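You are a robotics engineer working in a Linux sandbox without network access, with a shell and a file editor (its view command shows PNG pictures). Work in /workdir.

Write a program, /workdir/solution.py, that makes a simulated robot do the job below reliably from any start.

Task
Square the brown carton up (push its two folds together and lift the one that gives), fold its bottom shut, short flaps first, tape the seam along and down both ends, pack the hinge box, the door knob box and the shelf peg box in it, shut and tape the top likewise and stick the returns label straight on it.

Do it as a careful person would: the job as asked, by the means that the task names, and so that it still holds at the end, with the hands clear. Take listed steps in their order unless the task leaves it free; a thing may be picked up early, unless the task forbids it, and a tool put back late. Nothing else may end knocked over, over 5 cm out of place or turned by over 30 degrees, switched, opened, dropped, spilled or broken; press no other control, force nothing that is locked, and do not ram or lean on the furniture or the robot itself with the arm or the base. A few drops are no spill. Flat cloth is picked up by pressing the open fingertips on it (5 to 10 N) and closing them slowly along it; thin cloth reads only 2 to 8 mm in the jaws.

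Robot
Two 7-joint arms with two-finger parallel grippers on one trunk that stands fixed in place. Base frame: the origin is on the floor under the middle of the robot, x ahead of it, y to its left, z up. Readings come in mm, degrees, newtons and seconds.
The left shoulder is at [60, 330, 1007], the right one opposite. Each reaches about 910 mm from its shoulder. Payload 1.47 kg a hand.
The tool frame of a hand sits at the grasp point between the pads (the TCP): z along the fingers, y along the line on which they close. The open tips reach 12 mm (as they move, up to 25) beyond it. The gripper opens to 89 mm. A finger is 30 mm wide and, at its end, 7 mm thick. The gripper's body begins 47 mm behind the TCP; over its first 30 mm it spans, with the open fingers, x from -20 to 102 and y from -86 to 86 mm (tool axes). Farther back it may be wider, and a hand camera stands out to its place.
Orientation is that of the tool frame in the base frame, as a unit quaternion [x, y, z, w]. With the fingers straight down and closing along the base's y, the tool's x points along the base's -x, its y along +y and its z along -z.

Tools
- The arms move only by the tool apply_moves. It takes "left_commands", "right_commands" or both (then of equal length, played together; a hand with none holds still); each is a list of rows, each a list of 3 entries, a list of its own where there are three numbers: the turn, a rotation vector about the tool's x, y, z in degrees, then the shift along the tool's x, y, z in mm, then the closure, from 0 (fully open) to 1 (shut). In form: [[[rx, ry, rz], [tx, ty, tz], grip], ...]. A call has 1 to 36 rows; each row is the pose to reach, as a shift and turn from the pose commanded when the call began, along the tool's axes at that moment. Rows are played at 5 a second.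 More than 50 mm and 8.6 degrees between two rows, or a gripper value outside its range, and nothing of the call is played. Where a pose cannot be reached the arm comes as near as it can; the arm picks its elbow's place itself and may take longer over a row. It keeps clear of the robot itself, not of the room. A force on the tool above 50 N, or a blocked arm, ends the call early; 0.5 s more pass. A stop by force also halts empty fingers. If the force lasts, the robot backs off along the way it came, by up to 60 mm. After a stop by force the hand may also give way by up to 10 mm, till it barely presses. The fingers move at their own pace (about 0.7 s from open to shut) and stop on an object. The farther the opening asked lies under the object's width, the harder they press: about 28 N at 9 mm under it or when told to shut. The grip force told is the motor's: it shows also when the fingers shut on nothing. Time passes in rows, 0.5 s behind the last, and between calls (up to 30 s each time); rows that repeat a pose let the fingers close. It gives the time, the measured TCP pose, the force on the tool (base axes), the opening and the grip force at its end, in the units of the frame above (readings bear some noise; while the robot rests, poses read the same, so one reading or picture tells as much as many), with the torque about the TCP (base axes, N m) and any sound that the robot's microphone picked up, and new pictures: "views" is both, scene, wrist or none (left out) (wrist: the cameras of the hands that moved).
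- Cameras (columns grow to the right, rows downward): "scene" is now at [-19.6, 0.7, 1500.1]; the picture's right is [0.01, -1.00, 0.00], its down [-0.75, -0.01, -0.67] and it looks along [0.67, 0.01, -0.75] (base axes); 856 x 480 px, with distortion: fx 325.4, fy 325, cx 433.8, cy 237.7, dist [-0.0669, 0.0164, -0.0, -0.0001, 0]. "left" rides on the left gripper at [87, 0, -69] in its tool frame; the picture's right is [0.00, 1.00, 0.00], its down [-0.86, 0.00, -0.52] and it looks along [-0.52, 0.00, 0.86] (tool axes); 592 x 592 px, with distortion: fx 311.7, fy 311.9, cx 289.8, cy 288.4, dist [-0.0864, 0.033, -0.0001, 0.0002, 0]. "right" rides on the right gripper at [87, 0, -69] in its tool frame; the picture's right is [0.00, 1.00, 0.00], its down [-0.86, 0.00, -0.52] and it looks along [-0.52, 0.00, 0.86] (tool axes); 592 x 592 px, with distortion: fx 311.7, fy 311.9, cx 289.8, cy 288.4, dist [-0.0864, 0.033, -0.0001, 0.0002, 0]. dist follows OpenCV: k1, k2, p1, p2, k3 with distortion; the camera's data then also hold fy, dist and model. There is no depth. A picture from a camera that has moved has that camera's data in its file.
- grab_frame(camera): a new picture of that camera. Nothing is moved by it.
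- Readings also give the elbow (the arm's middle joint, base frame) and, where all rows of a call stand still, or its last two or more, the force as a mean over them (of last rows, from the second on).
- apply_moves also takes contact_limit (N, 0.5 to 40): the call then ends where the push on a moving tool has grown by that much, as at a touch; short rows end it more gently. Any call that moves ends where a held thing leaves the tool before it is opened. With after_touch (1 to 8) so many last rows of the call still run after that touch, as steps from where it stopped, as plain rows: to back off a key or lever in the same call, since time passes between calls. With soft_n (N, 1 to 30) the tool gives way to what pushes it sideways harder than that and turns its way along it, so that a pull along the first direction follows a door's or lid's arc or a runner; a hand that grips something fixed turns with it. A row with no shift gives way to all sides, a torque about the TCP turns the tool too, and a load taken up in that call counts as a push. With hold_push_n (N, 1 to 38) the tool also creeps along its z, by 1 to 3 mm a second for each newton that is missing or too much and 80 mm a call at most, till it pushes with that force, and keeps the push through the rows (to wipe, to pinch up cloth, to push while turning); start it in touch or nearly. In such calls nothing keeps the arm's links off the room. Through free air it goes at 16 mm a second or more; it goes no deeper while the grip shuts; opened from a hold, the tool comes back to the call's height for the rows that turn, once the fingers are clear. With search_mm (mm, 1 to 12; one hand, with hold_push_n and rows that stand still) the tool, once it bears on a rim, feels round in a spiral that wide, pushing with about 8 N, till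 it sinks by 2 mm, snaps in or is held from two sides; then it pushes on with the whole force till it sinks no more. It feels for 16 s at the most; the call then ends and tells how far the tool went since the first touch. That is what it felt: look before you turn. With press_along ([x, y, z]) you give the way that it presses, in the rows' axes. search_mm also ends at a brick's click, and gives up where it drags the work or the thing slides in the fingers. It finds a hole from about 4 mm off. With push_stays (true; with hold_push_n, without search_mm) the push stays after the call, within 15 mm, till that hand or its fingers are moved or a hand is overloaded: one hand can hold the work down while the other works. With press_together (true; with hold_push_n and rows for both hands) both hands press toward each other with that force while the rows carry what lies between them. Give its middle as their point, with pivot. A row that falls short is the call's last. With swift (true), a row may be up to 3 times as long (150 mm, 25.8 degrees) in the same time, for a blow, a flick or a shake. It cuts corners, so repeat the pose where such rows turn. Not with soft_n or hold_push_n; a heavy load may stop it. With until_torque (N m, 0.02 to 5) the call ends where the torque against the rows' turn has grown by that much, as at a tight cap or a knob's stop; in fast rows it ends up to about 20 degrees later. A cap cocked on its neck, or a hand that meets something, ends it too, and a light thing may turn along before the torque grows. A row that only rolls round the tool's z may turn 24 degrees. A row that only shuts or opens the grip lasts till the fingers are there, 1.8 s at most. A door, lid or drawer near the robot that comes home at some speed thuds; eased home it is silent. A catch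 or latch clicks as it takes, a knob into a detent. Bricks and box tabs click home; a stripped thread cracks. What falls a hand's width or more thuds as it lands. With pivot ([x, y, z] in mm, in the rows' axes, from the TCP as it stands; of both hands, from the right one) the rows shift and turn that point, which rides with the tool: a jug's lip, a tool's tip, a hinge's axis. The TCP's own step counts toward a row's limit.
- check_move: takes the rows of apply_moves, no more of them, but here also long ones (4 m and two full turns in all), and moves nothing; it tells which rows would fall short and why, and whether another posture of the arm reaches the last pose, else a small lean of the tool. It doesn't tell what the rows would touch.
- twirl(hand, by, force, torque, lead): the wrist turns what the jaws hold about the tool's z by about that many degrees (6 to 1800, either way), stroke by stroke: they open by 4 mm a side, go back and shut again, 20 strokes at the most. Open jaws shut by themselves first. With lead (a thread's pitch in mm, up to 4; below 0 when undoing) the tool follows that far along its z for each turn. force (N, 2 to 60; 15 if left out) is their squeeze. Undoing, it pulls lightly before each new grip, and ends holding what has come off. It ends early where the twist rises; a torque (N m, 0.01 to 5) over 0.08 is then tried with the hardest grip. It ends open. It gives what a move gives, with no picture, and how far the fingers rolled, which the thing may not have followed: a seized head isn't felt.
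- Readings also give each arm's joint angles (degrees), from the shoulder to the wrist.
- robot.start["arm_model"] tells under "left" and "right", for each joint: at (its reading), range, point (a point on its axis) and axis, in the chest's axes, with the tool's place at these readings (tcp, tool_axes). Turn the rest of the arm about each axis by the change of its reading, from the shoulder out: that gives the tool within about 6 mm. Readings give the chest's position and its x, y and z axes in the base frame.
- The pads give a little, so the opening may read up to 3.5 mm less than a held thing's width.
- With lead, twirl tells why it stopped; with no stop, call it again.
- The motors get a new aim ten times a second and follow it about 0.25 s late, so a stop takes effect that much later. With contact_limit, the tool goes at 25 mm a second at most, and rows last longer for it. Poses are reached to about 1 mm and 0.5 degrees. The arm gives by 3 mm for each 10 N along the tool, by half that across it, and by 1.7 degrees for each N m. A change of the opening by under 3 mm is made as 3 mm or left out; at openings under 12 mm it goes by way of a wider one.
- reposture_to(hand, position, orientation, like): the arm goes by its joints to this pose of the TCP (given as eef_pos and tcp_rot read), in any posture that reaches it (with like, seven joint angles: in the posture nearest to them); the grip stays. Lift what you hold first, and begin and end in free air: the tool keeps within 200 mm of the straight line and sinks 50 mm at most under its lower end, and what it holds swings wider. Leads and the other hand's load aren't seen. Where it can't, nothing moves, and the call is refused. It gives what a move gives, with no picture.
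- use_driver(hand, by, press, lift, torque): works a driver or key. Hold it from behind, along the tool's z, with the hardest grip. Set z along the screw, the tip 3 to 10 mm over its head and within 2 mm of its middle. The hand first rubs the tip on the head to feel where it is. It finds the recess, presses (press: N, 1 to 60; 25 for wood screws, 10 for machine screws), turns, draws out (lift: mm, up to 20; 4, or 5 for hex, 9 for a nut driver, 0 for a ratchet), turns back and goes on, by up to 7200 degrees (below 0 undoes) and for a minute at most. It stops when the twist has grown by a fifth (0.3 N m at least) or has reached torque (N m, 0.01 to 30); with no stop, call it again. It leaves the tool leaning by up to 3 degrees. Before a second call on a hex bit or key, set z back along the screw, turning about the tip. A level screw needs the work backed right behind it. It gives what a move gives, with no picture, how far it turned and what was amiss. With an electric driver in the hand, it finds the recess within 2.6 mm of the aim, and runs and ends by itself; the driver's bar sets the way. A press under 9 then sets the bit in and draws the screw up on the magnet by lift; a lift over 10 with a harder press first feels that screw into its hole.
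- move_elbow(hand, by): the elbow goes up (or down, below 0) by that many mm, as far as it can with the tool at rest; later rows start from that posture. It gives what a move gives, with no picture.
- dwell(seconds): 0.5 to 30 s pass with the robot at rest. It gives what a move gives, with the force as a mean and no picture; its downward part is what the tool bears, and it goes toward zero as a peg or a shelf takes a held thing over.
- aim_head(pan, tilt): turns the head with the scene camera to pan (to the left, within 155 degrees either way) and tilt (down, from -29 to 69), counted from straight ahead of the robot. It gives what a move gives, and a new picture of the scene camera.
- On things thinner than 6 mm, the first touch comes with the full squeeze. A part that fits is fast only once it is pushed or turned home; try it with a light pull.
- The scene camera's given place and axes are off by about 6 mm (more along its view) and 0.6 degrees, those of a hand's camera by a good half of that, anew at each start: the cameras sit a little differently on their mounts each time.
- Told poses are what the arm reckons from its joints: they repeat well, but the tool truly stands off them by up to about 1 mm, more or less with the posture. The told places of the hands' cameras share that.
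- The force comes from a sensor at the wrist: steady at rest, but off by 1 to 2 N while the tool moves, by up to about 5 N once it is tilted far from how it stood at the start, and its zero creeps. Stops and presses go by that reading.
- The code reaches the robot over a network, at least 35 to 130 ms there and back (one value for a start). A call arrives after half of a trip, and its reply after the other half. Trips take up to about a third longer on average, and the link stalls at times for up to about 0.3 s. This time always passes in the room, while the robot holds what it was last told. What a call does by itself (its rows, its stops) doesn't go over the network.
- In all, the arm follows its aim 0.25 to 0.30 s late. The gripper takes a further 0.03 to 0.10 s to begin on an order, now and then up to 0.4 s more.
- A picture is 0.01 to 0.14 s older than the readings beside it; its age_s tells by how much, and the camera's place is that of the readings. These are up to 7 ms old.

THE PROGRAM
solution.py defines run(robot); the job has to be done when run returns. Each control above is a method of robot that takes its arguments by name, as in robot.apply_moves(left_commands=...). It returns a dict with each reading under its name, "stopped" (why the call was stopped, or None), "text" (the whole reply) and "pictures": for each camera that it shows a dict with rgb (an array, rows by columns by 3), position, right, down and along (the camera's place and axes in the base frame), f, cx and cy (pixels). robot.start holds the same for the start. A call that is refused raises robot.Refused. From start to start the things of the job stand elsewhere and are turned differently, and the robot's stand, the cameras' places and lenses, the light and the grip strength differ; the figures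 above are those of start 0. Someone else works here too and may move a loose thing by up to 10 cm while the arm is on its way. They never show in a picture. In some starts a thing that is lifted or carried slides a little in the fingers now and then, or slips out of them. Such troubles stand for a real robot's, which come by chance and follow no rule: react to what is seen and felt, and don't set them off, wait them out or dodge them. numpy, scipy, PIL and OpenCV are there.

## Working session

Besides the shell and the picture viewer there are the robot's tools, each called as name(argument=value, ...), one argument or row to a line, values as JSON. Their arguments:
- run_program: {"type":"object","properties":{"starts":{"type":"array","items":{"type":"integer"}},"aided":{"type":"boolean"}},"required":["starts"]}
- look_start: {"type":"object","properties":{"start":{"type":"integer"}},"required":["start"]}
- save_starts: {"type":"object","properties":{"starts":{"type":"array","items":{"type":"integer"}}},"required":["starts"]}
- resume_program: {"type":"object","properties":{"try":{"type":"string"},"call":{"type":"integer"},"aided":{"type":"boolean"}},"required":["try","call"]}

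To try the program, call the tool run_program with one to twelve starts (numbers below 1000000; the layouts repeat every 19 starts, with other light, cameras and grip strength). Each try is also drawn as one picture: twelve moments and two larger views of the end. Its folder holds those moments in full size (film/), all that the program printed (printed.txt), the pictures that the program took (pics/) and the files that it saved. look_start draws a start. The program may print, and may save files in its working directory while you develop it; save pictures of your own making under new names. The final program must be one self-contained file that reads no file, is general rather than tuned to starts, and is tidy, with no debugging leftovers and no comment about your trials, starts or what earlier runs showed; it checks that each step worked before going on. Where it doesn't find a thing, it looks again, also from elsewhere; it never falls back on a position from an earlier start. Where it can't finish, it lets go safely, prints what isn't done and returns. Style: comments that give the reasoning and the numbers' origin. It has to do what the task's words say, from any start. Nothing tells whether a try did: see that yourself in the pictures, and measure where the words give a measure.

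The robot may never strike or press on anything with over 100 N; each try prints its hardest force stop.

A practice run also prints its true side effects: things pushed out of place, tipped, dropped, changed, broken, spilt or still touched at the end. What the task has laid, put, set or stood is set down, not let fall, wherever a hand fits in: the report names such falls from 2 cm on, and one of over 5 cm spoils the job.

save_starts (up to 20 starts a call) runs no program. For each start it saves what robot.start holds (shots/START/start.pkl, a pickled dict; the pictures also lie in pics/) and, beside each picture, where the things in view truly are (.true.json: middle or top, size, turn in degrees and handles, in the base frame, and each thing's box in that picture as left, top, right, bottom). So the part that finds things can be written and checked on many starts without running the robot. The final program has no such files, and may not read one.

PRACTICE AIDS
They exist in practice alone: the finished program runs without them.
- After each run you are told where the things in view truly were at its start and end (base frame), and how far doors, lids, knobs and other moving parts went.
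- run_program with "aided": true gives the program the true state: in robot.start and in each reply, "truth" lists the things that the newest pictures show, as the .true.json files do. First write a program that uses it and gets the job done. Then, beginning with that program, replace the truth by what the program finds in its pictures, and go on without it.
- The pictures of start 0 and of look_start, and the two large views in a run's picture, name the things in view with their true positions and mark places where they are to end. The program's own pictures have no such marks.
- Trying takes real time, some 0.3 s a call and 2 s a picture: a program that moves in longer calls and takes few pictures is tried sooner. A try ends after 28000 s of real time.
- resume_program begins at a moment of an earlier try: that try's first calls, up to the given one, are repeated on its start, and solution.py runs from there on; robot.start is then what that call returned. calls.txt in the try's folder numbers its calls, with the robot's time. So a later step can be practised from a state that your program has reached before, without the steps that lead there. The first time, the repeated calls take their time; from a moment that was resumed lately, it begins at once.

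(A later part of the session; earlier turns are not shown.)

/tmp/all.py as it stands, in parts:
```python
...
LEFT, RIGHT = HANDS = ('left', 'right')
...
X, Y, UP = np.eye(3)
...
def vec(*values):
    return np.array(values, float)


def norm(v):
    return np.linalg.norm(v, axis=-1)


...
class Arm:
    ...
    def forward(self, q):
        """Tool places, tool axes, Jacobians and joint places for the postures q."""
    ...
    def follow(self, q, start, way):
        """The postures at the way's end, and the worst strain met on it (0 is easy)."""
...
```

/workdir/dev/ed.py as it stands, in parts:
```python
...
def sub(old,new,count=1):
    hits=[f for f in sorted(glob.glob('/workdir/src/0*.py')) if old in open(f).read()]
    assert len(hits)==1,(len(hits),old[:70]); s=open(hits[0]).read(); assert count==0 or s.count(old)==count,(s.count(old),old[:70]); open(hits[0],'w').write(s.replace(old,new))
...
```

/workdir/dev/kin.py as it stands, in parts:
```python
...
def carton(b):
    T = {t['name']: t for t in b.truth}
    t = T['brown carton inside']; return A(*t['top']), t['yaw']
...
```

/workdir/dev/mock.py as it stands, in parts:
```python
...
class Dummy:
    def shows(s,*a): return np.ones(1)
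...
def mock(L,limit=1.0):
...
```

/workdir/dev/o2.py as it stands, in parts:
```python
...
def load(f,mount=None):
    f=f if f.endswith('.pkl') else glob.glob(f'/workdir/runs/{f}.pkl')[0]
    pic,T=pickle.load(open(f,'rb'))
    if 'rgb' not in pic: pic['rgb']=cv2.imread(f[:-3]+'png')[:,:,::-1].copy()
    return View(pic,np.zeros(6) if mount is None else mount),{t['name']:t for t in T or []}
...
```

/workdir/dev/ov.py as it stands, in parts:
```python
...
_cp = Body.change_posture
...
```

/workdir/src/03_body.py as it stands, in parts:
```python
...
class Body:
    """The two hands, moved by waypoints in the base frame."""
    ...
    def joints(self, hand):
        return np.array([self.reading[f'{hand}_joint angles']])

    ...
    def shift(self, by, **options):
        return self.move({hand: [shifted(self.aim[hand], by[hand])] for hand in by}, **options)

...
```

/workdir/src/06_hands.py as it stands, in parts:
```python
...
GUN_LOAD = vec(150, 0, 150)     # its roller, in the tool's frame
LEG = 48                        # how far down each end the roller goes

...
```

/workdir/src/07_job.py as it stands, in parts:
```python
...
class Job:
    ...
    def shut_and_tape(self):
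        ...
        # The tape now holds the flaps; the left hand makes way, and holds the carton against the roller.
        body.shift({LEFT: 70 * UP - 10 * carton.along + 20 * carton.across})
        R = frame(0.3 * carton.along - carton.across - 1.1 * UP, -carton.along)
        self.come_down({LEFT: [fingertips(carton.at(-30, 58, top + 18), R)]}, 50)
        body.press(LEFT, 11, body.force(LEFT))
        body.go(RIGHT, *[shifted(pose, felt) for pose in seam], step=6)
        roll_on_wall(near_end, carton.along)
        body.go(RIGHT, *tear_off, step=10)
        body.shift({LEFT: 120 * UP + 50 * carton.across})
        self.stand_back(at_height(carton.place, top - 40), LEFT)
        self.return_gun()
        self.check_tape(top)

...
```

```bash
cd /workdir; cat dev/ov.py dev/ov2.py dev/mk3.sh dev/L dev/ed.py dev/mock.py dev/o2.py dev/mont.py; ls runs | tail -5; ls shots | head -50
```

```text
# ================================================================ DEV OVERLAY
import sys, pickle, base64, zlib, time, traceback
np.set_printoptions(precision=1, suppress=True, linewidth=200)
sys.stdout = open('log.txt', 'w', buffering=1)
class Spy:
    def __init__(s, robot, n=0):
        s.r = robot; s.n = n; s.start = robot.start; s.Refused = robot.Refused; s.T = {}; s.t = 0; s.keep = True; s.last = robot.start
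    def __getattr__(s, name):
        f = getattr(s.r, name)
        def call(**kw):
            try: rep = f(**kw)
            except s.r.Refused as e:
                print(f'  REFUSED after #{s.n} {name}', str(e)[:200]); raise
            s.n += 1
            s.t = rep.get('time_s', s.t)
            if 'left_eef_pos' in rep: s.last = rep
            if rep.get('stopped') and 'as much as' not in rep['stopped']: print(f'  STOP #{s.n}', rep['stopped'][:110])
            if 'heard:' in rep['text'] and set(rep['text'].partition('heard:')[2].partition('\n')[0].replace(',', ' ').split()) - {'rip'}: print(f'  #{s.n} heard:', rep['text'].partition('heard:')[2].partition('\n')[0])
            for cam, pic in (rep.get('pictures') or {}).items():
                s.T.update({t['name']: t for t in rep.get('truth') or []})
                if s.keep:
                    cv2.imwrite(f'{s.n:04d}_{cam}.png', pic['rgb'][:, :, ::-1])
                    pickle.dump(({k: v for k, v in pic.items() if k != 'rgb'}, rep.get('truth')), open(f'{s.n:04d}_{cam}.pkl', 'wb'))
            return rep
        return call
def say(b, tag, hands=HANDS):
    print(f'  {tag} #{b.robot.n} t={b.robot.t:.0f}', *[f"|{h[0]} p={b.pose(h)[0].round()} e={b.pose(h)[0]-b.aim[h][0]} F={b.force(h)}" + (f" w={b.width(h)}" if 0.3 < b.width(h) < 88 else '') for h in hands])
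def snap(b, cam): return b.robot.grab_frame(camera=cam)['pictures'][cam]
def tr(b, *names):
    for n, t in b.robot.T.items():
        if any(k in n for k in names): print('    ', n, t.get('centre'), t.get('yaw'), t.get('tilt'), t.get('foot_top_z'), t.get('now', ''))
_cp = Body.change_posture
def _cp2(b, hand, pose, way):
    n, q0 = b.robot.n, b.joints(hand)[0]; _cp(b, hand, pose, way)
    st = b.arms[hand].follow(b.joints(hand), b.aim[hand], [pose, *way])[1][0]
    if b.robot.n > n: print(f'  hops #{n}+{b.robot.n - n} {hand[0]}', q0.round().astype(int), '->', b.joints(hand)[0].round().astype(int), f'strain {st:.1f}')
    elif st > .3: print(f'  STRAIN #{n} {hand[0]} {st:.1f}', q0.round().astype(int))
Body.change_posture = _cp2
import io, marshal, types
def _dump(o):
    class P(pickle.Pickler):
        def persistent_id(s, x):
            if isinstance(x, type) and globals().get(x.__name__) is x: return ('g', x.__name__)
            if isinstance(x, types.FunctionType) and x.__globals__ is globals(): return ('f', marshal.dumps(x.__code__), _dump([c.cell_contents for c in x.__closure__ or ()]))
    f = io.BytesIO(); P(f).dump(o); return f.getvalue()
def _load(b):
    class U(pickle.Unpickler):
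        def persistent_load(s, p):
            return globals()[p[1]] if p[0] == 'g' else types.FunctionType(marshal.loads(p[1]), globals(), closure=tuple(types.CellType(v) for v in _load(p[2])))
    return U(io.BytesIO(b)).load()
def true_carton(T, c):
    if 'brown carton' not in T: return ''
    t = T['brown carton']; p = vec(*t['centre']); yaw = c.yaw + wrap(t['yaw'] - c.yaw, 180)
    th = [T[k]['now'] if 'back' not in k else 180 - T[k]['now'] for k in (f'brown carton {w} wall' for w in ('left', 'right', 'back')) if k in T]; th = th[0] if th else np.nan
    flipped = abs(wrap(t['yaw'] - c.yaw)) > 90; fl = ''
    if len(c.state) == 3: p = p + 75 * heading(yaw)
    elif len(c.state) > 4:
        if flipped: th = 180 - th
        p = p + 75 * heading(yaw + (90 if th != th else th)); e = 'top' if flipped else 'bottom'
        fl = [int(T[k]['now']) if k in T else '?' for k in (f'brown carton {w} {e} flap' for w in (('right', 'left') if flipped else ('left', 'right')) + ('back', 'front'))]
    return f"err {c.state[:3] - (*p[:2], yaw)} th={th:.0f} {fl} z={t['centre'][2]:.0f} tilt={t['tilt']}".replace("'", '')
_sc = Job.see_carton
def _sc2(j, *rivals, views=None):
    fresh = j.seen is not j.carton or views or rivals
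    if not views and j.seen is not j.carton: j.robot.T = {}
    exp = j.carton; t0 = time.process_time()
    try: c = _sc(j, *rivals, views=views)
    finally: open(f'{j.robot.n:04d}_fit.pkl', 'wb').write(_dump((exp, rivals, j.carton, [v.picture['n'] for v in views or j.views], j.mounts)))
    if fresh: print(f'  see #{j.robot.n} m={c.match:.2f} {c.state.round().astype(int)} d={norm(c.place - exp.place):.0f}/{c.yaw - exp.yaw:.0f}', true_carton(j.robot.T, c))
    return c
Job.see_carton = _sc2
_fa = Job.find_again
def _fa2(j, thing, views, taken):
    c = _fa(j, thing, views, taken)
    if norm(c.place - thing.place) > 4 or c.match < .6: print(f'  again #{j.robot.n} {c.colours[0]} m={c.match:.2f} {c.state} moved {norm(c.place - thing.place):.0f}')
    return c
Job.find_again = _fa2
_lk = Job.look
def _lk2(j, *cams):
    out = []
    for c in cams: out += _lk(j, c); out[-1].picture['n'] = f'{j.robot.n:04d}_{c}'
    return out
Job.look = _lk2
_cs = Job.choose_sites
def _cs2(j):
    _cs(j); print('  found', *[f'{t.state.round().astype(int)}{t.match:.2f}' for t in (j.gun, j.carton, j.label, *j.boxes.values())]); print('  sites', *[s.state.round().astype(int) for s in j.sites.values()])
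Job.choose_sites = _cs2
_st = Job.steps
RESUME = None
def _st2(j):
    def wrapped(i, text, step):
        def f():
            print(f'[{i}] {text} #{j.robot.n} t={j.robot.t:.0f} wall={time.time() - T0:.0f}')
            S = {k: v for k, v in vars(j).items() if k not in ('robot', 'body', 'views', 'seen')}
            if S['bench'] is not None: S['bench'] = np.c_[cv2.convexHull(S['bench'][:, :2].astype(np.float32))[:, 0]] @ np.eye(3)[:2]
            open(f'state_{j.robot.n}.pkl', 'wb').write(pickle.dumps((j.robot.n, i, _dump((S, j.body.aim, j.body.load)))))
            if i >= LAST: raise SystemExit
            try: step()
            except Trouble as e:
                say(j.body, 'at trouble'); j.robot.grab_frame(camera='scene'); TROUBLES.append(e)
                if len(TROUBLES) > ALLOW: print('TROUBLE', e); raise SystemExit
                raise
        return f
    first = 0
    if RESUME:
        j.robot.n, first, blob = pickle.loads(base64.b64decode(RESUME)); S, j.body.aim, j.body.load = _load(blob); vars(j).update(S)
    return [(t, wrapped(i, t, s)) for i, (t, s) in enumerate(_st(j))][first:]
Job.steps = _st2
_run = run; T0 = time.time(); LAST = 99; ALLOW = 0; TROUBLES = []
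def run(robot):
    if RESUME: robot.start['arm_model'] = MODEL
    try: _run(Spy(robot))
    except SystemExit: pass
    except Exception: traceback.print_exc(file=sys.stdout)
    print('end wall', round(time.time() - T0))
_pr = Body.press
def _pr2(b, hand, newtons, unloaded, way=-UP):
    p, n = b.aim[hand][0], b.robot.n; _pr(b, hand, newtons, unloaded, way)
    if way[2] == 0 or abs((b.aim[hand][0] - p) @ way) > 30: print(f'  press #{n}+{b.robot.n - n} {hand[0]} went {(b.aim[hand][0] - p) @ way:.1f}')
Body.press = _pr2
#!/bin/bash
# mk3.sh [run callno] [LAST=n] [extra.py] : whole program with overlay, optionally resuming
cd /workdir; python3 - "$@" <<'P'
import sys,glob,pickle,base64,re
s=''.join(open(f).read() for f in sorted(glob.glob('src/0*.py')))+open('dev/ov.py').read()+open('dev/ov2.py').read()
a=sys.argv[1:]; rest=[x for x in a if '=' in x or x.endswith('.py')]; a=[x for x in a if x not in rest]
if a:
    d=glob.glob(f'runs/{a[0]}*')[0]; n=int(d.split('start')[1].split('_')[0])
    s+='from numpy import array\nMODEL='+repr(pickle.load(open(f'shots/{n%19}/start.pkl','rb'))['arm_model'])+'\n'
    s+='RESUME='+repr(base64.b64encode(open(f'{d}/state_{a[1]}.pkl','rb').read()))+'\n'; print(d)
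for x in rest: s+=(open('dev/'+x).read() if x.endswith('.py') else x+'\n')
open('solution.py','w').write(s); compile(s,'s','exec')
P
#!/bin/bash
cd /workdir; d=$(ls -dt runs/* | head -1); echo $d; cat $d/log.txt | cut -c1-${1:-220}
import glob
def sub(old,new,count=1):
    hits=[f for f in sorted(glob.glob('/workdir/src/0*.py')) if old in open(f).read()]
    assert len(hits)==1,(len(hits),old[:70]); s=open(hits[0]).read(); assert count==0 or s.count(old)==count,(s.count(old),old[:70]); open(hits[0],'w').write(s.replace(old,new))
def cut(start,end,new):
    hits=[f for f in sorted(glob.glob('/workdir/src/0*.py')) if start in open(f).read()]
    assert len(hits)==1,(len(hits),start[:70]); s=open(hits[0]).read(); assert s.count(start)==1,start; a=s.index(start); b=s.index(end,a+1) if end else len(s); open(hits[0],'w').write(s[:a]+new+s[b:])
exec(open('/workdir/dev/o2.py').read())
class Fake:
    class Refused(Exception): pass
    def __init__(s, start):
        s.start=dict(start); s.arm={h:Arm(start,h) for h in HANDS}; s.q={h:np.array([start[h+'_joint angles']],float) for h in HANDS}
        s.cmd={h:(np.array(start[h+'_eef_pos']),Rotation.from_quat(start[h+'_tcp_rot']).as_matrix()) for h in HANDS}; s.w={h:88.8 for h in HANDS}; s.n=0; s.rows=0; s.reset(); s.trace=[]
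    def reset(s): s.worst={h:(0,'') for h in HANDS}; s.hops={h:0 for h in HANDS}
    def rep(s):
        r={'text':'','stopped':None}; s.n+=1
        for h in HANDS:
            p,R,_,_=s.arm[h].forward(s.q[h]); r[h+'_eef_pos']=p[0]; r[h+'_tcp_rot']=Rotation.from_matrix(R[0]).as_quat(); r[h+'_ft_force']=np.zeros(3); r[h+'_width']=s.w[h]; r[h+'_joint angles']=s.q[h][0]
        return r
    def apply_moves(s,**kw):
        for h in HANDS:
            if h+'_commands' not in kw: continue
            p0,R0=s.cmd[h]; a=s.arm[h]
            for rv,t,g in kw[h+'_commands']:
                assert -1e-9<=g<=1,g
                pose=(p0+R0@t,R0@Rotation.from_rotvec(rv,degrees=True).as_matrix()); s.rows+=1
                assert norm(pose[0]-s.cmd[h][0])<50 and angle_between(pose[1],s.cmd[h][1])<8.6,(norm(pose[0]-s.cmd[h][0]),angle_between(pose[1],s.cmd[h][1]))
                q,miss,JJ,pts=a.approach(s.q[h],pose,4); s.q[h]=q; s.cmd[h]=pose; s.w[h]=88.8*(1-g)
                room=np.minimum(q-a.low,a.high-q).min(); ag=np.sqrt(abs(np.linalg.eigvalsh(JJ)[0,0])); el=pts[0,3]-a.shoulder
                c={'miss':max(0,miss[0]-1)*2,'lim':max(0,15-room)/5,'sing':max(0,.16-ag)*20,'low':max(0,60-el[2])/40,'in':max(0,-90-a.side*el[1])/30}
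                if sum(c.values())>s.worst[h][0]:
                    f=sys._getframe()
                    while f.f_back and (not isinstance(f.f_locals.get('self'),Job) or f.f_code.co_name in ('rise','come_down','pinch','unpinch')): f=f.f_back
                    s.worst[h]=(sum(c.values()),f"{max(c,key=c.get)}@{f.f_code.co_name}+{f.f_lineno-f.f_code.co_firstlineno} p={pose[0].round().astype(int)} q={q[0].round().astype(int)}")
        return s.rep()
    def reposture_to(s,hand,position,like,orientation):
        s.q[hand]=np.array([like]); s.cmd[hand]=(np.array(position),Rotation.from_quat(orientation).as_matrix()); s.hops[hand]+=1; return s.rep()
def require(c,t): pass
Job.look=lambda s,*c:[]
Job.see_carton=lambda s,*r,views=None:(views is not None or s.carton_views(), s.carton)[1]
Job.find_again=lambda s,t,v,k:t
Body.press=lambda *a:None
class Dummy:
    def shows(s,*a): return np.ones(1)
Job.look=lambda s,*c:[Dummy()]
def mock(L,limit=1.0):
    st=pickle.load(open(f'/workdir/shots/{L}/start.pkl','rb')); r=Fake(st); j=Job(r)
    S,j.bench,_=pickle.load(open(f'/workdir/dev/lay{L}.pkl','rb'))
    j.gun=tape_gun().moved(*S['gun']); j.label=label_sheet(FEEDER_TOP).moved(*S['label'][:2],wrap(S['label'][2],180)); f=S['flat']
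    j.carton=flat_carton().moved(*f[:2],wrap(f[2]+90,180)-90); j.boxes={n:small_box(n).moved(*S[n]) for n in BOXES}; j.choose_sites()
    j.body.travel({h:[(*camera_pose(vec(570,150 if h==LEFT else -420,1190),vec(577,142 if h==LEFT else -428,1090),heading(-50)),0)] for h in HANDS}); j.stand_back(vec(620,-150,720),*HANDS)
    for t,step in j.steps()[1:]:
        r.reset()
        try: step()
        except Trouble as e: print(L,t,'TROUBLE',e); print('   ',r.worst); break
        for h in HANDS:
            if r.worst[h][0]>limit: print(L,t[:28],h[0],f'{r.worst[h][0]:.1f}',r.worst[h][1])
    print(L,'calls',r.n,'rows',r.rows)
if __name__=='__main__':
    for L in sys.argv[2:]: t=time.time(); mock(int(L),float(sys.argv[1])); print('  cpu',round(time.time()-t))
import pickle,glob,time,sys
for f in sorted(glob.glob('/workdir/src/0*.py')): exec(open(f).read())
np.set_printoptions(precision=1, suppress=True, linewidth=200)
START=pickle.load(open('/workdir/shots/0/start.pkl','rb')); ARM={h:Arm(START,h) for h in HANDS}
def load(f,mount=None):
    f=f if f.endswith('.pkl') else glob.glob(f'/workdir/runs/{f}.pkl')[0]
    pic,T=pickle.load(open(f,'rb'))
    if 'rgb' not in pic: pic['rgb']=cv2.imread(f[:-3]+'png')[:,:,::-1].copy()
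    return View(pic,np.zeros(6) if mount is None else mount),{t['name']:t for t in T or []}
def tile(ims,cols,scale=1,name='a'):
    h=max(i.shape[0] for i in ims); w=max(i.shape[1] for i in ims)
    ims=[cv2.copyMakeBorder(i,0,h-i.shape[0],0,w-i.shape[1],0) for i in ims]; ims+=[ims[0]*0]*(-len(ims)%cols)
    im=np.vstack([np.hstack(ims[i:i+cols]) for i in range(0,len(ims),cols)])
    cv2.imwrite(f'/workdir/v/{name}.png',cv2.resize(im,None,fx=scale,fy=scale,interpolation=cv2.INTER_AREA if scale<1 else cv2.INTER_CUBIC))
def draw(v,things,scale=1,crop=None):
    im=cv2.resize(v.picture['rgb'][:,:,::-1],None,fx=scale,fy=scale,interpolation=cv2.INTER_CUBIC); P=[]
    for t in things:
        w,n,seen,s=t.edges_in(v,3); px=v.pixels(w@np.vstack(t.corners())); P.append(px)
        for p,q,k in zip(px,seen,s): cv2.circle(im,tuple(((p+.5)*scale-.5).round().astype(int)),1,(0,255,0) if k>.5 and norm(p-q)<1.5 else (255,0,255),-1)
    if crop:
        P=np.vstack(P); a=np.maximum(P.min(0)-crop,0)*scale; b=(P.max(0)+crop)*scale; im=im[int(a[1]):int(b[1]),int(a[0]):int(b[0])]
    return im
def true_things(T):
    o={}; t=T['brown carton']; o['flat']=flat_carton().moved(*(vec(*t['centre'])+75*heading(t['yaw']))[:2],t['yaw'])
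    t=T['returns label']; o['label']=label_sheet(FEEDER_TOP).moved(*t['centre'][:2],wrap(t['yaw']+90,180))
    t=T.get('red tape gun',{'handles':[[0,0]],'yaw':0}); o['gun']=tape_gun().moved(*t['handles'][0][:2],t['yaw'])
    for n in BOXES: t=T[n]; o[n]=small_box(n).moved(*t['centre'][:2],t['yaw'])
    return o
def survey_set(s,names):
    M={k:np.zeros(6) for k in 'LRS'}; V={}; T={}
    for n in ('L0','L1','L2','R0','R1','R2','S'):
        v,t=load(f'02[45]_start{s}/{n}',M[n[0]]); T.update(t)
        if n in names: V[n]=v
    return M,V,T
import io,marshal,types
_s=open('/workdir/dev/ov2.py').read(); exec(_s[:_s.index('def true_carton')])
def fitrec(run,n):
    d=glob.glob(f'/workdir/runs/{run}*')[0]; exp,riv,c,names,M=_load(open(f'{d}/{n:04d}_fit.pkl','rb').read())
    return exp,riv,c,[load(f'{d}/{k}.pkl',M[k[5:]])[0] for k in names],M,d
import sys,cv2,numpy as np,glob,os
# usage: mont.py out cols scale files...
out,cols,sc=sys.argv[1],int(sys.argv[2]),float(sys.argv[3])
ims=[]
for f in sys.argv[4:]:
    crop=None
    if '@' in f: f,c=f.split('@'); crop=list(map(int,c.split(',')))
    im=cv2.imread(f) if os.path.exists(f) else None
    if im is None: continue
    if crop: im=im[crop[1]:crop[3],crop[0]:crop[2]]
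    im=cv2.resize(im,None,fx=sc,fy=sc,interpolation=cv2.INTER_CUBIC if sc>1 else cv2.INTER_AREA)
    cv2.putText(im,os.path.basename(f)[:-4],(4,16),0,0.55,(0,0,0),3);cv2.putText(im,os.path.basename(f)[:-4],(4,16),0,0.55,(0,255,255),1)
    ims.append(im)
if not ims: ims=[np.zeros((40,40,3),np.uint8)]
H=max(i.shape[0] for i in ims);W=max(i.shape[1] for i in ims)
ims=[np.pad(i,((0,H-i.shape[0]),(0,W-i.shape[1]),(0,0))) for i in ims]
while len(ims)%cols: ims.append(ims[0]*0)
cv2.imwrite('/workdir/v/'+out+'.png',np.vstack([np.hstack(ims[k:k+cols]) for k in range(0,len(ims),cols)]))
056_start0
057_start0
058_start0
059_start0
060_start0
0
1
10
11
12
13
14
15
16
17
18
2
3
4
5
6
7
8
9
```

```bash
cd /workdir; python3 - <<'P'
exec(open('/workdir/dev/ed.py').read())
sub("""        body.shift({LEFT: 120 * UP + 50 * carton.across})
""","""        body.shift({LEFT: 60 * UP - 25 * carton.along})
""")
sub("LEG = 48  ","LEG = 42  ")
P
OMP_NUM_THREADS=1 python3 dev/mock.py 2.0 0 1 2 3 4 5 6 7 8 > /tmp/m1.txt 2>&1 & OMP_NUM_THREADS=1 python3 dev/mock.py 2.0 9 10 11 12 13 14 15 16 17 18 > /tmp/m2.txt 2>&1; wait; cat /tmp/m1.txt /tmp/m2.txt | grep -v cpu | sed 's/  */ /g' | cut -c1-170
```

```text
0 squaring the carton up l 2.4 lim@stand_back+2 p=[ 455 150 1130] q=[ -43 -24 46 108 35 87 -172]
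0 standing it up l 3.3 in@stand_up+16 p=[ 507 -230 820] q=[ 36 65 31 99 18 -60 -110]
0 folding the bottom's short f l 4.6 in@fold_short_flaps+6 p=[ 554 -127 953] q=[-100 -45 123 77 41 66 162]
Traceback (most recent call last):
 File "/workdir/dev/mock.py", line 53, in <module>
 File "/workdir/dev/mock.py", line 47, in mock
 try: step()
 ~~~~^^
 File "<string>", line 454, in shut_and_tape
 File "<string>", line 473, in check_tape
AttributeError: 'Dummy' object has no attribute 'camera'
9 squaring the carton up l 2.2 lim@stand_back+2 p=[ 455 150 1130] q=[ -43 -24 46 108 35 87 -171]
Traceback (most recent call last):
 File "/workdir/dev/mock.py", line 53, in <module>
 File "/workdir/dev/mock.py", line 47, in mock
 try: step()
 ~~~~^^
 File "<string>", line 454, in shut_and_tape
 File "<string>", line 473, in check_tape
AttributeError: 'Dummy' object has no attribute 'camera'
```

```bash
cd /workdir; python3 - <<'P'
s=open('dev/mock.py').read()
s=s.replace("""    def shows(s,*a): return np.ones(1)
""","""    def shows(s,*a): return np.ones(1)
    def camera(s): return np.zeros(3),0
    def warmth(s,p): return np.zeros(len(p))
""")
open('dev/mock.py','w').write(s)
P
OMP_NUM_THREADS=1 python3 dev/mock.py 2.5 0 1 2 3 4 5 6 7 8 > /tmp/m1.txt 2>&1 & OMP_NUM_THREADS=1 python3 dev/mock.py 2.5 9 10 11 12 13 14 15 16 17 18 > /tmp/m2.txt 2>&1; wait; cat /tmp/m1.txt /tmp/m2.txt | grep -v cpu | sed 's/  */ /g' | cut -c1-150
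```

```text
0 standing it up l 3.3 in@stand_up+16 p=[ 507 -230 820] q=[ 36 65 31 99 18 -60 -110]
0 folding the bottom's short f l 4.6 in@fold_short_flaps+6 p=[ 554 -127 953] q=[-100 -45 123 77 41 66 162]
0 shutting and taping the bott r 3.9 in@return_gun+2 p=[ 504 -420 1200] q=[-63 -53 47 132 5 36 160]
0 packing the door knob box l 9.7 miss@take_box+11 p=[ 490 83 1085] q=[-75 17 110 106 -6 69 -43]
0 shutting and taping the top l 2.5 lim@shut_and_tape+41 p=[621 -89 862] q=[ -14 84 83 69 -42 64 -168]
0 shutting and taping the top r 4.8 in@return_gun+2 p=[ 504 -420 1200] q=[-70 -59 50 132 19 38 150]
0 sticking the label on l 3.3 in@stick_label+25 p=[ 538 -163 857] q=[ 67 36 -18 111 24 -10 85]
0 pressing the label down r 16.3 miss@stand_back+2 p=[ 527 -205 967] q=[-71 -3 88 119 -4 57 59]
0 calls 388 rows 3144
1 squaring the carton up l 5.7 sing@square_up+20 p=[670 -79 739] q=[ 21 84 48 28 -43 74 -149]
1 standing it up l 6.5 lim@stand_up+16 p=[ 520 -228 820] q=[ -8 85 71 100 -175 37 25]
1 shutting and taping the bott r 3.9 in@return_gun+2 p=[ 504 -420 1200] q=[-63 -53 47 132 5 36 160]
1 shutting and taping the top l 2.6 lim@shut_and_tape+41 p=[621 -89 862] q=[ -14 82 81 69 -40 63 -169]
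1 shutting and taping the top r 4.8 in@return_gun+2 p=[ 504 -420 1200] q=[-70 -59 50 132 19 38 150]
1 sticking the label on l 4.7 in@stick_label+23 p=[ 570 -187 993] q=[ 30 68 84 43 81 -67 -49]
1 pressing the label down r 16.6 miss@stand_back+2 p=[ 527 -205 967] q=[-71 -5 87 119 -2 57 57]
1 calls 379 rows 3325
2 squaring the carton up l 2.7 lim@stand_back+2 p=[ 454 150 1130] q=[ -45 -24 46 107 35 88 -173]
2 standing it up l 3.2 in@stand_up+16 p=[ 467 -233 820] q=[ 35 64 35 105 17 -64 -112]
2 folding the bottom's short f l 4.6 in@fold_short_flaps+6 p=[ 554 -127 953] q=[-100 -45 123 77 42 66 162]
2 shutting and taping the bott r 4.8 in@return_gun+2 p=[ 504 -420 1200] q=[-70 -59 50 132 19 38 150]
2 packing the door knob box l 10.0 miss@take_box+11 p=[ 490 83 1085] q=[-75 17 110 106 -6 69 -43]
2 shutting and taping the top l 2.6 lim@shut_and_tape+41 p=[621 -89 862] q=[ -13 82 81 69 -40 63 -169]
2 shutting and taping the top r 4.8 in@return_gun+2 p=[ 504 -420 1200] q=[-70 -59 50 132 19 38 150]
2 sticking the label on l 4.7 in@stick_label+23 p=[ 570 -187 993] q=[ 30 67 82 43 83 -66 -49]
2 pressing the label down r 26.2 miss@stand_back+2 p=[ 527 -205 967] q=[-74 -3 90 119 -4 57 59]
2 calls 393 rows 3253
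3 squaring the carton up l 7.9 sing@square_up+20 p=[ 656 -113 739] q=[ 33 84 10 20 -5 72 -144]
3 folding the bottom's short flaps TROUBLE the right hand fell short of its aim
 {'left': (np.float64(4.308878883985583), 'in@fold_short_flaps+3 p=[ 529 -76 1018] q=[-106 -42 122 65 35 89 164]'), 'right': (np.float64(48.5486333899
3 calls 118 rows 970
4 squaring the carton up l 4.8 lim@stand_back+2 p=[ 454 150 1130] q=[ -49 -26 49 107 37 89 -175]
4 setting its walls square TROUBLE the right hand fell short of its aim
 {'left': (0, ''), 'right': (np.float64(64.10923057272628), 'miss@shear+15 p=[ 692 -343 970] q=[ 157 -73 -89 22 -54 118 -108]')}
4 calls 77 rows 613
5 shutting and taping the bott r 3.9 in@return_gun+2 p=[ 504 -420 1200] q=[-63 -53 47 132 5 36 160]
5 packing the hinge box l 75.1 miss@take_box+11 p=[734 269 929] q=[ 171 -76 -82 26 -88 112 -160]
5 shutting and taping the top l 2.5 lim@shut_and_tape+41 p=[621 -89 862] q=[ -14 85 84 68 -44 64 -168]
5 shutting and taping the top r 56.3 miss@return_gun+2 p=[ 354 -35 1092] q=[ 175 25 -112 124 137 -44 34]
5 sticking the label on l 38.4 miss@stick_label+23 p=[ 585 -168 993] q=[-134 -25 175 100 -26 10 122]
5 pressing the label down l 8.5 miss@stand_back+2 p=[ 495 -20 1001] q=[-67 13 106 131 -70 18 158]
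5 pressing the label down r 16.5 miss@stand_back+2 p=[ 527 -205 967] q=[-71 -3 88 119 -4 57 59]
5 calls 388 rows 3279
6 squaring the carton up l 2.7 lim@stand_back+2 p=[ 454 150 1130] q=[ -45 -24 47 107 35 88 -174]
6 standing it up l 2.7 in@stand_up+16 p=[ 458 -181 820] q=[ 32 60 34 115 17 -71 -108]
6 folding the bottom's short f l 4.6 in@fold_short_flaps+6 p=[ 554 -127 953] q=[-100 -45 123 76 41 66 162]
6 shutting and taping the bott r 3.9 in@return_gun+2 p=[ 504 -420 1200] q=[-63 -53 47 132 5 36 160]
6 shutting and taping the top l 2.6 lim@shut_and_tape+41 p=[621 -89 862] q=[ -13 82 81 69 -40 63 -169]
6 shutting and taping the top r 4.8 in@return_gun+2 p=[ 504 -420 1200] q=[-70 -59 50 132 19 38 150]
6 sticking the label on l 5.9 in@stick_label+27 p=[ 514 -146 858] q=[-115 -32 170 114 52 -13 58]
6 pressing the label down r 17.8 miss@stand_back+2 p=[ 527 -205 967] q=[-71 -6 87 119 -1 57 56]
6 calls 381 rows 3159
7 squaring the carton up TROUBLE the right hand fell short of its aim
 {'left': (np.float64(0.2868558576168728), 'in@square_up+20 p=[581 -47 739] q=[ 19 49 20 89 -17 39 -111]'), 'right': (np.float64(99.34025494517566), '
7 calls 39 rows 355
8 squaring the carton up TROUBLE the right hand fell short of its aim
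 {'left': (np.float64(1.498697394727979), 'in@square_up+20 p=[ 629 -115 739] q=[ 23 69 29 54 -27 57 -119]'), 'right': (np.float64(50.38306004535158), 
8 calls 60 rows 522
9 shutting and taping the bott r 4.6 in@return_gun+2 p=[ 503 -420 1200] q=[-69 -58 49 132 15 38 154]
9 shutting and taping the top TROUBLE the right hand fell short of its aim
 {'left': (np.float64(2.2643811851420166), 'lim@shut_and_tape+41 p=[609 -89 862] q=[ -15 80 79 74 -38 60 -169]'), 'right': (np.float64(110.41020856739
9 calls 300 rows 2781
10 clearing room for the carton l 3.7 sing@take_box+11 p=[698 -18 933] q=[ 22 64 29 28 -28 85 24]
10 squaring the carton up TROUBLE the right hand fell short of its aim
 {'left': (np.float64(1.5773754721179538), 'in@square_up+9 p=[ 590 -155 852] q=[ 23 60 38 55 -32 67 -101]'), 'right': (np.float64(85.34031431394293), 
10 calls 51 rows 362
11 clearing room for the carton TROUBLE the left hand fell short of its aim
 {'left': (np.float64(145.23613012978055), 'miss@take_box+11 p=[742 -74 926] q=[32 66 -3 22 0 86 32]'), 'right': (0, '')}
11 calls 33 rows 227
12 shutting and taping the bott r 4.6 in@return_gun+2 p=[ 504 -420 1200] q=[-68 -58 49 132 16 38 152]
12 shutting and taping the top l 2.6 lim@shut_and_tape+41 p=[621 -89 862] q=[ -13 82 80 69 -39 62 -170]
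12 shutting and taping the top r 4.8 in@return_gun+2 p=[ 504 -420 1200] q=[-70 -59 50 132 19 38 150]
12 sticking the label on l 3.2 in@stick_label+24 p=[ 570 -187 921] q=[-120 -33 163 102 -7 2 110]
12 pressing the label down r 83.2 miss@stand_back+2 p=[ 516 -236 990] q=[-91 16 112 119 -24 65 75]
12 calls 371 rows 3228
13 standing it up l 4.7 in@stand_up+16 p=[ 457 -347 820] q=[ 45 71 46 72 -132 74 43]
13 turning the carton to shut i l 11.8 miss@bring_to_taping+12 p=[ 532 -131 1037] q=[ 35 56 57 31 -60 109 -72]
13 folding the bottom's short flaps TROUBLE the right hand fell short of its aim
 {'left': (np.float64(0.194869043469663), 'in@fold_short_flaps+3 p=[ 517 -112 1018] q=[ 10 57 81 56 -58 101 -153]'), 'right': (np.float64(21.763967270
13 calls 93 rows 844
14 shutting and taping the bott l 5.5 in@shut_and_tape+5 p=[ 485 -175 932] q=[-81 -53 108 86 56 64 161]
14 shutting and taping the bott r 4.6 in@return_gun+2 p=[ 501 -420 1200] q=[-68 -57 49 131 13 39 156]
14 shutting and taping the top r 2.8 lim@return_gun+2 p=[ 437 -310 1165] q=[107 -32 -49 125 99 -94 51]
14 sticking the label on l 10.2 in@stick_label+17 p=[679 -64 821] q=[ -96 -102 89 66 41 52 164]
14 pressing the label down l 3.0 in@stand_back+2 p=[ 433 -145 946] q=[-53 -37 109 123 63 9 69]
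14 calls 373 rows 3147
15 turning the carton to shut its bottom TROUBLE the left hand fell short of its aim
 {'left': (np.float64(32.22151876179581), 'miss@bring_to_taping+12 p=[ 485 -178 1037] q=[ 40 55 55 33 -56 109 -66]'), 'right': (0, '')}
15 calls 91 rows 816
16 squaring the carton up l 4.7 in@square_up+20 p=[ 618 -155 739] q=[ 28 77 34 38 -31 65 -124]
16 standing it up l 2.9 in@stand_up+16 p=[ 520 -342 820] q=[ 30 72 49 74 -150 51 41]
16 shutting and taping the bott r 4.8 in@return_gun+2 p=[ 504 -420 1200] q=[-70 -59 50 132 19 39 150]
16 shutting and taping the top r 20.2 miss@return_gun+2 p=[ 424 -233 1146] q=[123 -34 -52 128 97 -95 55]
16 sticking the label on l 56.4 miss@stick_label+17 p=[713 -1 821] q=[ -6 111 98 88 -175 103 175]
16 pressing the label down l 5.6 low@stand_back+2 p=[476 -99 949] q=[ -18 112 114 129 -138 101 145]
16 calls 363 rows 3289
17 squaring the carton up l 5.4 lim@stand_back+2 p=[ 453 150 1130] q=[ -45 -24 47 107 35 88 -175]
17 standing it up l 2.6 in@stand_up+16 p=[ 444 -197 820] q=[ 31 61 36 115 14 -70 -110]
17 folding the bottom's short f l 4.6 in@fold_short_flaps+6 p=[ 554 -127 953] q=[-100 -45 123 76 41 66 162]
17 shutting and taping the bott r 4.8 in@return_gun+2 p=[ 504 -420 1200] q=[-70 -59 50 132 20 38 150]
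17 packing the door knob box l 9.8 miss@take_box+11 p=[ 490 83 1085] q=[-75 17 109 106 -6 69 -43]
17 shutting and taping the top l 2.6 lim@shut_and_tape+41 p=[621 -89 862] q=[ -13 82 81 69 -40 63 -169]
17 shutting and taping the top r 4.8 in@return_gun+2 p=[ 504 -420 1200] q=[-70 -59 50 132 19 38 150]
17 sticking the label on l 6.0 in@stick_label+27 p=[ 514 -146 858] q=[-115 -32 170 114 52 -13 57]
17 pressing the label down r 18.2 miss@stand_back+2 p=[ 527 -205 967] q=[-72 -4 88 119 -4 57 58]
17 calls 379 rows 3164
18 squaring the carton up TROUBLE the right hand fell short of its aim
 {'left': (np.float64(1.218831013052364), 'in@square_up+20 p=[493 -47 739] q=[ 35 36 6 110 -4 27 -99]'), 'right': (np.float64(50.60157009918969), 'mis
18 calls 46 rows 444
```

```bash
cd /workdir; python3 - <<'P'
s=open('dev/mock.py').read()
s=s.replace("""def mock(L,limit=1.0):""","""_cp=Body.change_posture
def _cp2(b,hand,pose,way):
    q0=b.joints(hand)[0]; n=b.robot.n; _cp(b,hand,pose,way)
    b.robot.plan[hand]=f"plan {b.arms[hand].follow(b.joints(hand),b.aim[hand],[pose,*way])[1][0]:.1f} hops {b.robot.n-n}"
Body.change_posture=_cp2
def mock(L,limit=1.0):""")
s=s.replace("s.trace=[]","s.trace=[]; s.plan={h:'' for h in HANDS}")
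s=s.replace("""q={q[0].round().astype(int)}")""","""q={q[0].round().astype(int)} {s.plan[h]}")""")
s=s.replace("""except Trouble as e: print(L,t,'TROUBLE',e); print('   ',r.worst); break""","""except Trouble as e: h=LEFT if 'left' in str(e) else RIGHT; print(L,t[:28],'TROUBLE',h[0],r.worst[h][1]); break""")
s=s.replace("    print(L,'calls',r.n,'rows',r.rows)","    if '-v' in sys.argv: print(L,'calls',r.n,'rows',r.rows)")
s=s.replace("for L in sys.argv[2:]: t=time.time(); mock(int(L),float(sys.argv[1])); print('  cpu',round(time.time()-t))","for L in sys.argv[2:]:\n        if L!='-v': mock(int(L),float(sys.argv[1]))")
open('dev/mock.py','w').write(s)
open('dev/M','w').write("""#!/bin/bash
cd /workdir; export OMP_NUM_THREADS=1
python3 dev/mock.py $1 0 1 2 3 4 5 6 7 8 9 > /tmp/m1.txt 2>&1 & python3 dev/mock.py $1 10 11 12 13 14 15 16 17 18 > /tmp/m2.txt 2>&1; wait; cat /tmp/m1.txt /tmp/m2.txt | sed 's/  */ /g;s/\\[ /[/g' | cut -c1-170
""")
P
chmod +x dev/M; python3 - <<'P'
exec(open('/workdir/dev/o2.py').read())
for h in HANDS: print(ARM[h].low,ARM[h].high, ARM[h].points.round(), ARM[h].axes.round(2), ARM[h].zero)
for L in range(19):
    S,b,_=pickle.load(open(f'/workdir/dev/lay{L}.pkl','rb')); print(L,*[f"{k[:5]}={np.array(v).round().astype(int)}" for k,v in S.items()], 'bench',b[:,0].min(),b[:,0].max(),b[:,1].min(),b[:,1].max())
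P
dev/M 30
```

```text
[-175. -116. -175.   -3. -175.  -95. -175.] [175. 118. 175. 181. 175. 178. 175.] [[  60.  330. 1007.]
 [  60.  330. 1007.]
 [  33.  353. 1298.]
 [  78.  328. 1304.]
 [ 381.  158. 1251.]
 [ 381.  158. 1251.]
 [ 447.  120. 1154.]] [[ 0.   0.  -1. ]
 [ 0.7  0.8  0. ]
 [ 0.1 -0.1 -1. ]
 [ 0.5  0.9 -0. ]
 [-0.8  0.5  0.4]
 [ 0.5  0.9  0. ]
 [ 0.  -0.   1. ]] [  40.7   -7.   -11.6  118.3   -1.5   68.7 -150.3]
[-175. -116. -175.   -3. -175.  -95. -175.] [175. 118. 175. 181. 175. 178. 175.] [[  60. -330. 1007.]
 [  60. -330. 1007.]
 [  21. -503. 1240.]
 [  64. -482. 1263.]
 [ 347. -276. 1294.]
 [ 347. -276. 1294.]
 [ 404. -226. 1197.]] [[ 0.   0.   1. ]
 [-1.   0.2  0. ]
 [-0.1 -0.6  0.8]
 [-0.6  0.7  0.4]
 [ 0.7  0.7 -0.1]
 [-0.7  0.8  0. ]
 [ 0.   0.  -1. ]] [  77.3  -37.1  -45.3  125.1  -25.6   83.4 -138.4]
0 gun=[ 571 -589   10] flat=[ 628 -231  -90] label=[791  58 -32] hinge=[ 530  106 -142] door =[533 223 -61] shelf=[667 104 -19] bench 462.0 966.0 -860.0 412.0
1 gun=[ 573 -587   10] flat=[ 676 -297  -96] label=[698 101 -15] hinge=[561 168 -80] door =[ 530 -119  -10] shelf=[ 669  206 -176] bench 458.0 966.0 -860.0 412.0
2 gun=[ 572 -538   10] flat=[ 588 -239  -93] label=[ 761  106 -176] hinge=[629 194 -30] door =[586  70 -25] shelf=[535 311 -95] bench 458.0 966.0 -808.0 452.0
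3 gun=[ 672 -635   10] flat=[ 658 -286  -89] label=[ 837   51 -176] hinge=[ 631    7 -157] door =[639 107 -50] shelf=[ 811  167 -158] bench 562.0 966.0 -860.0 360.0
4 gun=[ 521 -490   10] flat=[650 -71 -79] label=[ 703  213 -182] hinge=[ 469  189 -109] door =[567 162  -4] shelf=[ 534  309 -124] bench 410.0 966.0 -760.0 496.0
5 gun=[ 622 -639   10] flat=[ 664 -210  -88] label=[825  37 -24] hinge=[ 612   41 -179] door =[649 200 -10] shelf=[715  97 -85] bench 514.0 966.0 -860.0 356.0
6 gun=[ 522 -539   10] flat=[ 579 -180  -90] label=[ 702  129 -180] hinge=[467 127 -69] door =[ 575  126 -176] shelf=[ 590  292 -188] bench 410.0 966.0 -812.0 448.0
7 gun=[ 573 -586   10] flat=[ 651 -205  -66] label=[ 747  106 -185] hinge=[ 518   68 -172] door =[642  78 -42] shelf=[504 159 -89] bench 458.0 966.0 -860.0 420.0
8 gun=[ 523 -687   10] flat=[ 683 -259  -97] label=[ 713    8 -159] hinge=[ 586  174 -158] door =[ 518  -56 -137] shelf=[ 531   49 -144] bench 414.0 966.0 -860.0 308.0
9 gun=[ 623 -589   10] flat=[ 662 -254  -89] label=[ 791   66 -170] hinge=[747 225 -85] door =[596 112 -17] shelf=[ 571  271 -102] bench 506.0 966.0 -860.0 408.0
10 gun=[ 572 -687   10] flat=[ 676 -346  -66] label=[ 788  -73 -181] hinge=[ 530  -61 -100] door =[700 -18 -11] shelf=[538  71 -56] bench 458.0 966.0 -860.0 312.0
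11 gun=[ 525 -639   10] flat=[ 567 -294  -83] label=[ 709   53 -178] hinge=[ 489   13 -102] door =[ 590   -9 -176] shelf=[ 744  -74 -180] bench 406.0 966.0 -860.0 352.0
12 gun=[ 572 -538   10] flat=[ 627 -224  -87] label=[764 102 -21] hinge=[647 110 -74] door =[533 206 -29] shelf=[676 302 -72] bench 454.0 966.0 -820.0 460.0
13 gun=[ 523 -638   10] flat=[ 566 -296  -65] label=[ 723   14 -180] hinge=[ 551   -6 -103] door =[716 141  -5] shelf=[ 452  109 -108] bench 410.0 966.0 -860.0 364.0
14 gun=[ 575 -587   10] flat=[ 560 -265  -92] label=[ 786    2 -148] hinge=[ 511  104 -110] door =[624 136 -52] shelf=[ 621  239 -105] bench 458.0 966.0 -860.0 408.0
15 gun=[ 572 -637   10] flat=[ 627 -290  -87] label=[ 658   11 -166] hinge=[534  31 -88] door =[567 175 -37] shelf=[ 734  162 -180] bench 458.0 966.0 -860.0 360.0
16 gun=[ 621 -637   10] flat=[ 640 -326  -83] label=[ 829   46 -158] hinge=[580 -35 -45] door =[ 678   90 -160] shelf=[590 195 -64] bench 514.0 966.0 -860.0 356.0
17 gun=[ 521 -539   10] flat=[ 565 -205  -94] label=[ 702  130 -180] hinge=[450 158 -58] door =[541 124 -78] shelf=[644 238 -49] bench 410.0 966.0 -808.0 464.0
18 gun=[ 523 -537   10] flat=[ 635 -231  -14] label=[694  58 -24] hinge=[461 156 -77] door =[ 578   75 -167] shelf=[632 291 -56] bench 414.0 966.0 -820.0 464.0
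3 folding the bottom's short f TROUBLE r miss@fold_short_flaps+3 p=[753 -264 1018] q=[9 48 -11 40 8 92 42] plan 58.2 hops 4
4 setting its walls square TROUBLE r miss@shear+15 p=[692 -343 970] q=[157 -73 -89 22 -54 118 -108] plan 87.5 hops 2
5 packing the hinge box l 75.1 miss@take_box+11 p=[734 269 929] q=[171 -76 -82 26 -88 112 -160] plan 9.0 hops 4
5 shutting and taping the top r 56.3 miss@return_gun+2 p=[354 -35 1092] q=[175 25 -112 124 137 -44 34] plan 2.8 hops 4
5 sticking the label on l 38.4 miss@stick_label+23 p=[585 -168 993] q=[-134 -25 175 100 -26 10 122] plan 3.8 hops 8
7 squaring the carton up TROUBLE r miss@square_up+20 p=[716 -349 874] q=[-12 70 3 25 23 103 -33] plan 72.0 hops 1
8 squaring the carton up TROUBLE r miss@square_up+21 p=[710 -441 851] q=[-14 87 25 -3 -7 108 -27] plan 68.8 hops 1
9 shutting and taping the top TROUBLE r miss@shut_and_tape+43 p=[386 -12 959] q=[175 -36 -100 146 67 -85 79] plan 1.6 hops 4
10 squaring the carton up TROUBLE r miss@square_up+9 p=[762 -537 852] q=[160 -80 -104 6 -68 103 -37] plan 206.6 hops 2
11 clearing room for the carton TROUBLE l miss@take_box+11 p=[742 -74 926] q=[32 66 -3 22 0 86 32] plan 150.9 hops 1
12 pressing the label down r 83.2 miss@stand_back+2 p=[516 -236 990] q=[-91 16 112 119 -24 65 75] plan 0.2 hops 0
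13 folding the bottom's short f TROUBLE r miss@fold_short_flaps+3 p=[741 -300 1018] q=[3 63 0 11 0 106 42] plan 27.7 hops 4
15 turning the carton to shut i TROUBLE l miss@bring_to_taping+12 p=[485 -178 1037] q=[40 55 55 33 -56 109 -66] plan 5.1 hops 0
16 sticking the label on l 56.4 miss@stick_label+17 p=[713 -1 821] q=[-6 111 98 88 -175 103 175] plan 38.9 hops 8
18 squaring the carton up TROUBLE r miss@square_up+20 p=[696 -307 875] q=[-10 73 13 21 13 110 -39] plan 83.4 hops 1
```

```bash
cd /workdir; cat runs/060_start0/log.txt | grep -E "hops|STRAIN|^\[" | sed 's/  */ /g;s/\[ /[/g' | cut -c1-120 | head -70
```

```text
[6] folding the bottom's short flaps #101 t=0 wall=1
 hops #107+4 l [-18 5 16 99 -130 -68 11] -> [-64 35 116 97 -32 98 -149] strain 0.0
 STRAIN #111 r 0.8 [-16 -14 -17 116 44 81 -91]
[7] shutting and taping the bottom #125 t=236 wall=51
 hops #126+1 l [-80 72 125 126 -46 62 -161] -> [-57 61 128 107 -58 100 -145] strain 0.0
 hops #127+4 r [-44 -33 25 129 21 51 -14] -> [-19 -24 -2 125 29 58 122] strain 0.0
 STRAIN #157 r 0.6 [23 -35 -33 124 7 45 -37]
 STRAIN #171 l 1.4 [-58 60 127 109 -58 98 -141]
 hops #191+1 l [-61 85 127 111 -41 88 -139] -> [-84 71 123 130 -42 53 -150] strain 0.0
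 hops #194+4 r [-67 -56 49 132 14 36 154] -> [-4 -28 -14 123 28 50 -52] strain 0.0
[8] turning it over #213 t=405 wall=359
 hops #214+2 l [-83 68 124 127 -42 58 -149] -> [-104 41 126 124 8 59 -64] strain 1.7
[9] spreading its flaps #229 t=451 wall=434
[10] packing the hinge box #239 t=471 wall=468
 hops #242+4 l [-15 -26 21 125 47 62 78] -> [4 -6 16 96 7 93 -121] strain 0.0
 STRAIN #256 l 3.1 [0 -6 20 96 7 93 -121]
[11] packing the door knob box #266 t=513 wall=524
 hops #279+1 l [-6 -12 24 103 10 85 -56] -> [-41 -24 46 107 31 84 -70] strain 5.3
[12] packing the shelf peg box #290 t=547 wall=574
 hops #293+2 l [-44 -26 47 108 33 85 -72] -> [-16 -14 34 104 9 82 -6] strain 0.0
 hops #305+2 l [-18 -15 36 104 9 82 -6] -> [-41 -24 46 107 31 84 -70] strain 4.4
[13] turning the carton to shut its top #317 t=588 wall=631
 hops #318+1 l [-42 -25 46 108 32 85 -71] -> [-18 -19 29 110 22 78 -56] strain 0.0
 hops #319+4 r [28 -24 -48 114 20 74 69] -> [14 -16 -24 106 -2 88 -73] strain 0.0
[14] folding the top's short flaps #334 t=618 wall=675
 hops #335+8 l [-32 -28 28 128 65 74 -151] -> [-49 -20 60 98 18 92 166] strain 4.8
 hops #350+1 l [-47 -30 52 108 28 80 157] -> [-5 -24 10 126 48 63 129] strain 0.0
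[15] shutting and taping the top #358 t=665 wall=735
 hops #359+8 l [-5 -24 10 126 48 64 129] -> [129 -68 -49 106 -63 107 -146] strain 2.3
 hops #380+2 r [-8 -28 -3 129 -4 48 4] -> [-5 -28 -13 133 35 42 -60] strain 0.0
 hops #394+4 r [-4 -29 -14 124 28 50 -52] -> [-14 -32 1 132 20 32 114] strain 2.6
 hops #410+8 l [129 -67 -50 107 -64 105 -138] -> [-5 -9 6 109 43 91 152] strain 0.0
```

```bash
cd /workdir; python3 - <<'P'
exec(open('/workdir/dev/o2.py').read())
a=ARM[RIGHT]; w=a.tool.T@(a.points[5]-a.tcp); print(w)
for q4 in (-3,0,5,10,15,20,25,30,35,40,50,60):
    q=vec(0,50,0,q4,0,90,0)[None]; p,R,J,pts=a.forward(q); print(q4, norm(pts[0,5]-a.shoulder).round(1), np.sqrt(np.linalg.eigvalsh(J@J.transpose(0,2,1))[0,0]).round(3))
def d(p,z): v=p+w[2]*z-a.shoulder; s=v@z; return np.hypot(norm(v-s*z)-norm(w[:2]),s)
print(d(vec(60+724,-330,760),-UP),d(vec(60+696,-330,950),-UP),d(vec(60+715,-330,748),-UP))
P
grep -rn "reach" dev/notes* 2>/dev/null | head
```

```text
[  56.9  -50.5 -246.9]
-3 632.4 0.156
0 636.0 0.137
5 641.0 0.107
10 644.7 0.076
15 647.3 0.046
20 648.6 0.017
25 648.7 0.012
30 647.6 0.041
35 645.2 0.069
40 641.7 0.096
50 630.9 0.15
60 615.4 0.201
648.0785809956512 648.4997055786921 639.1934853389555
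```

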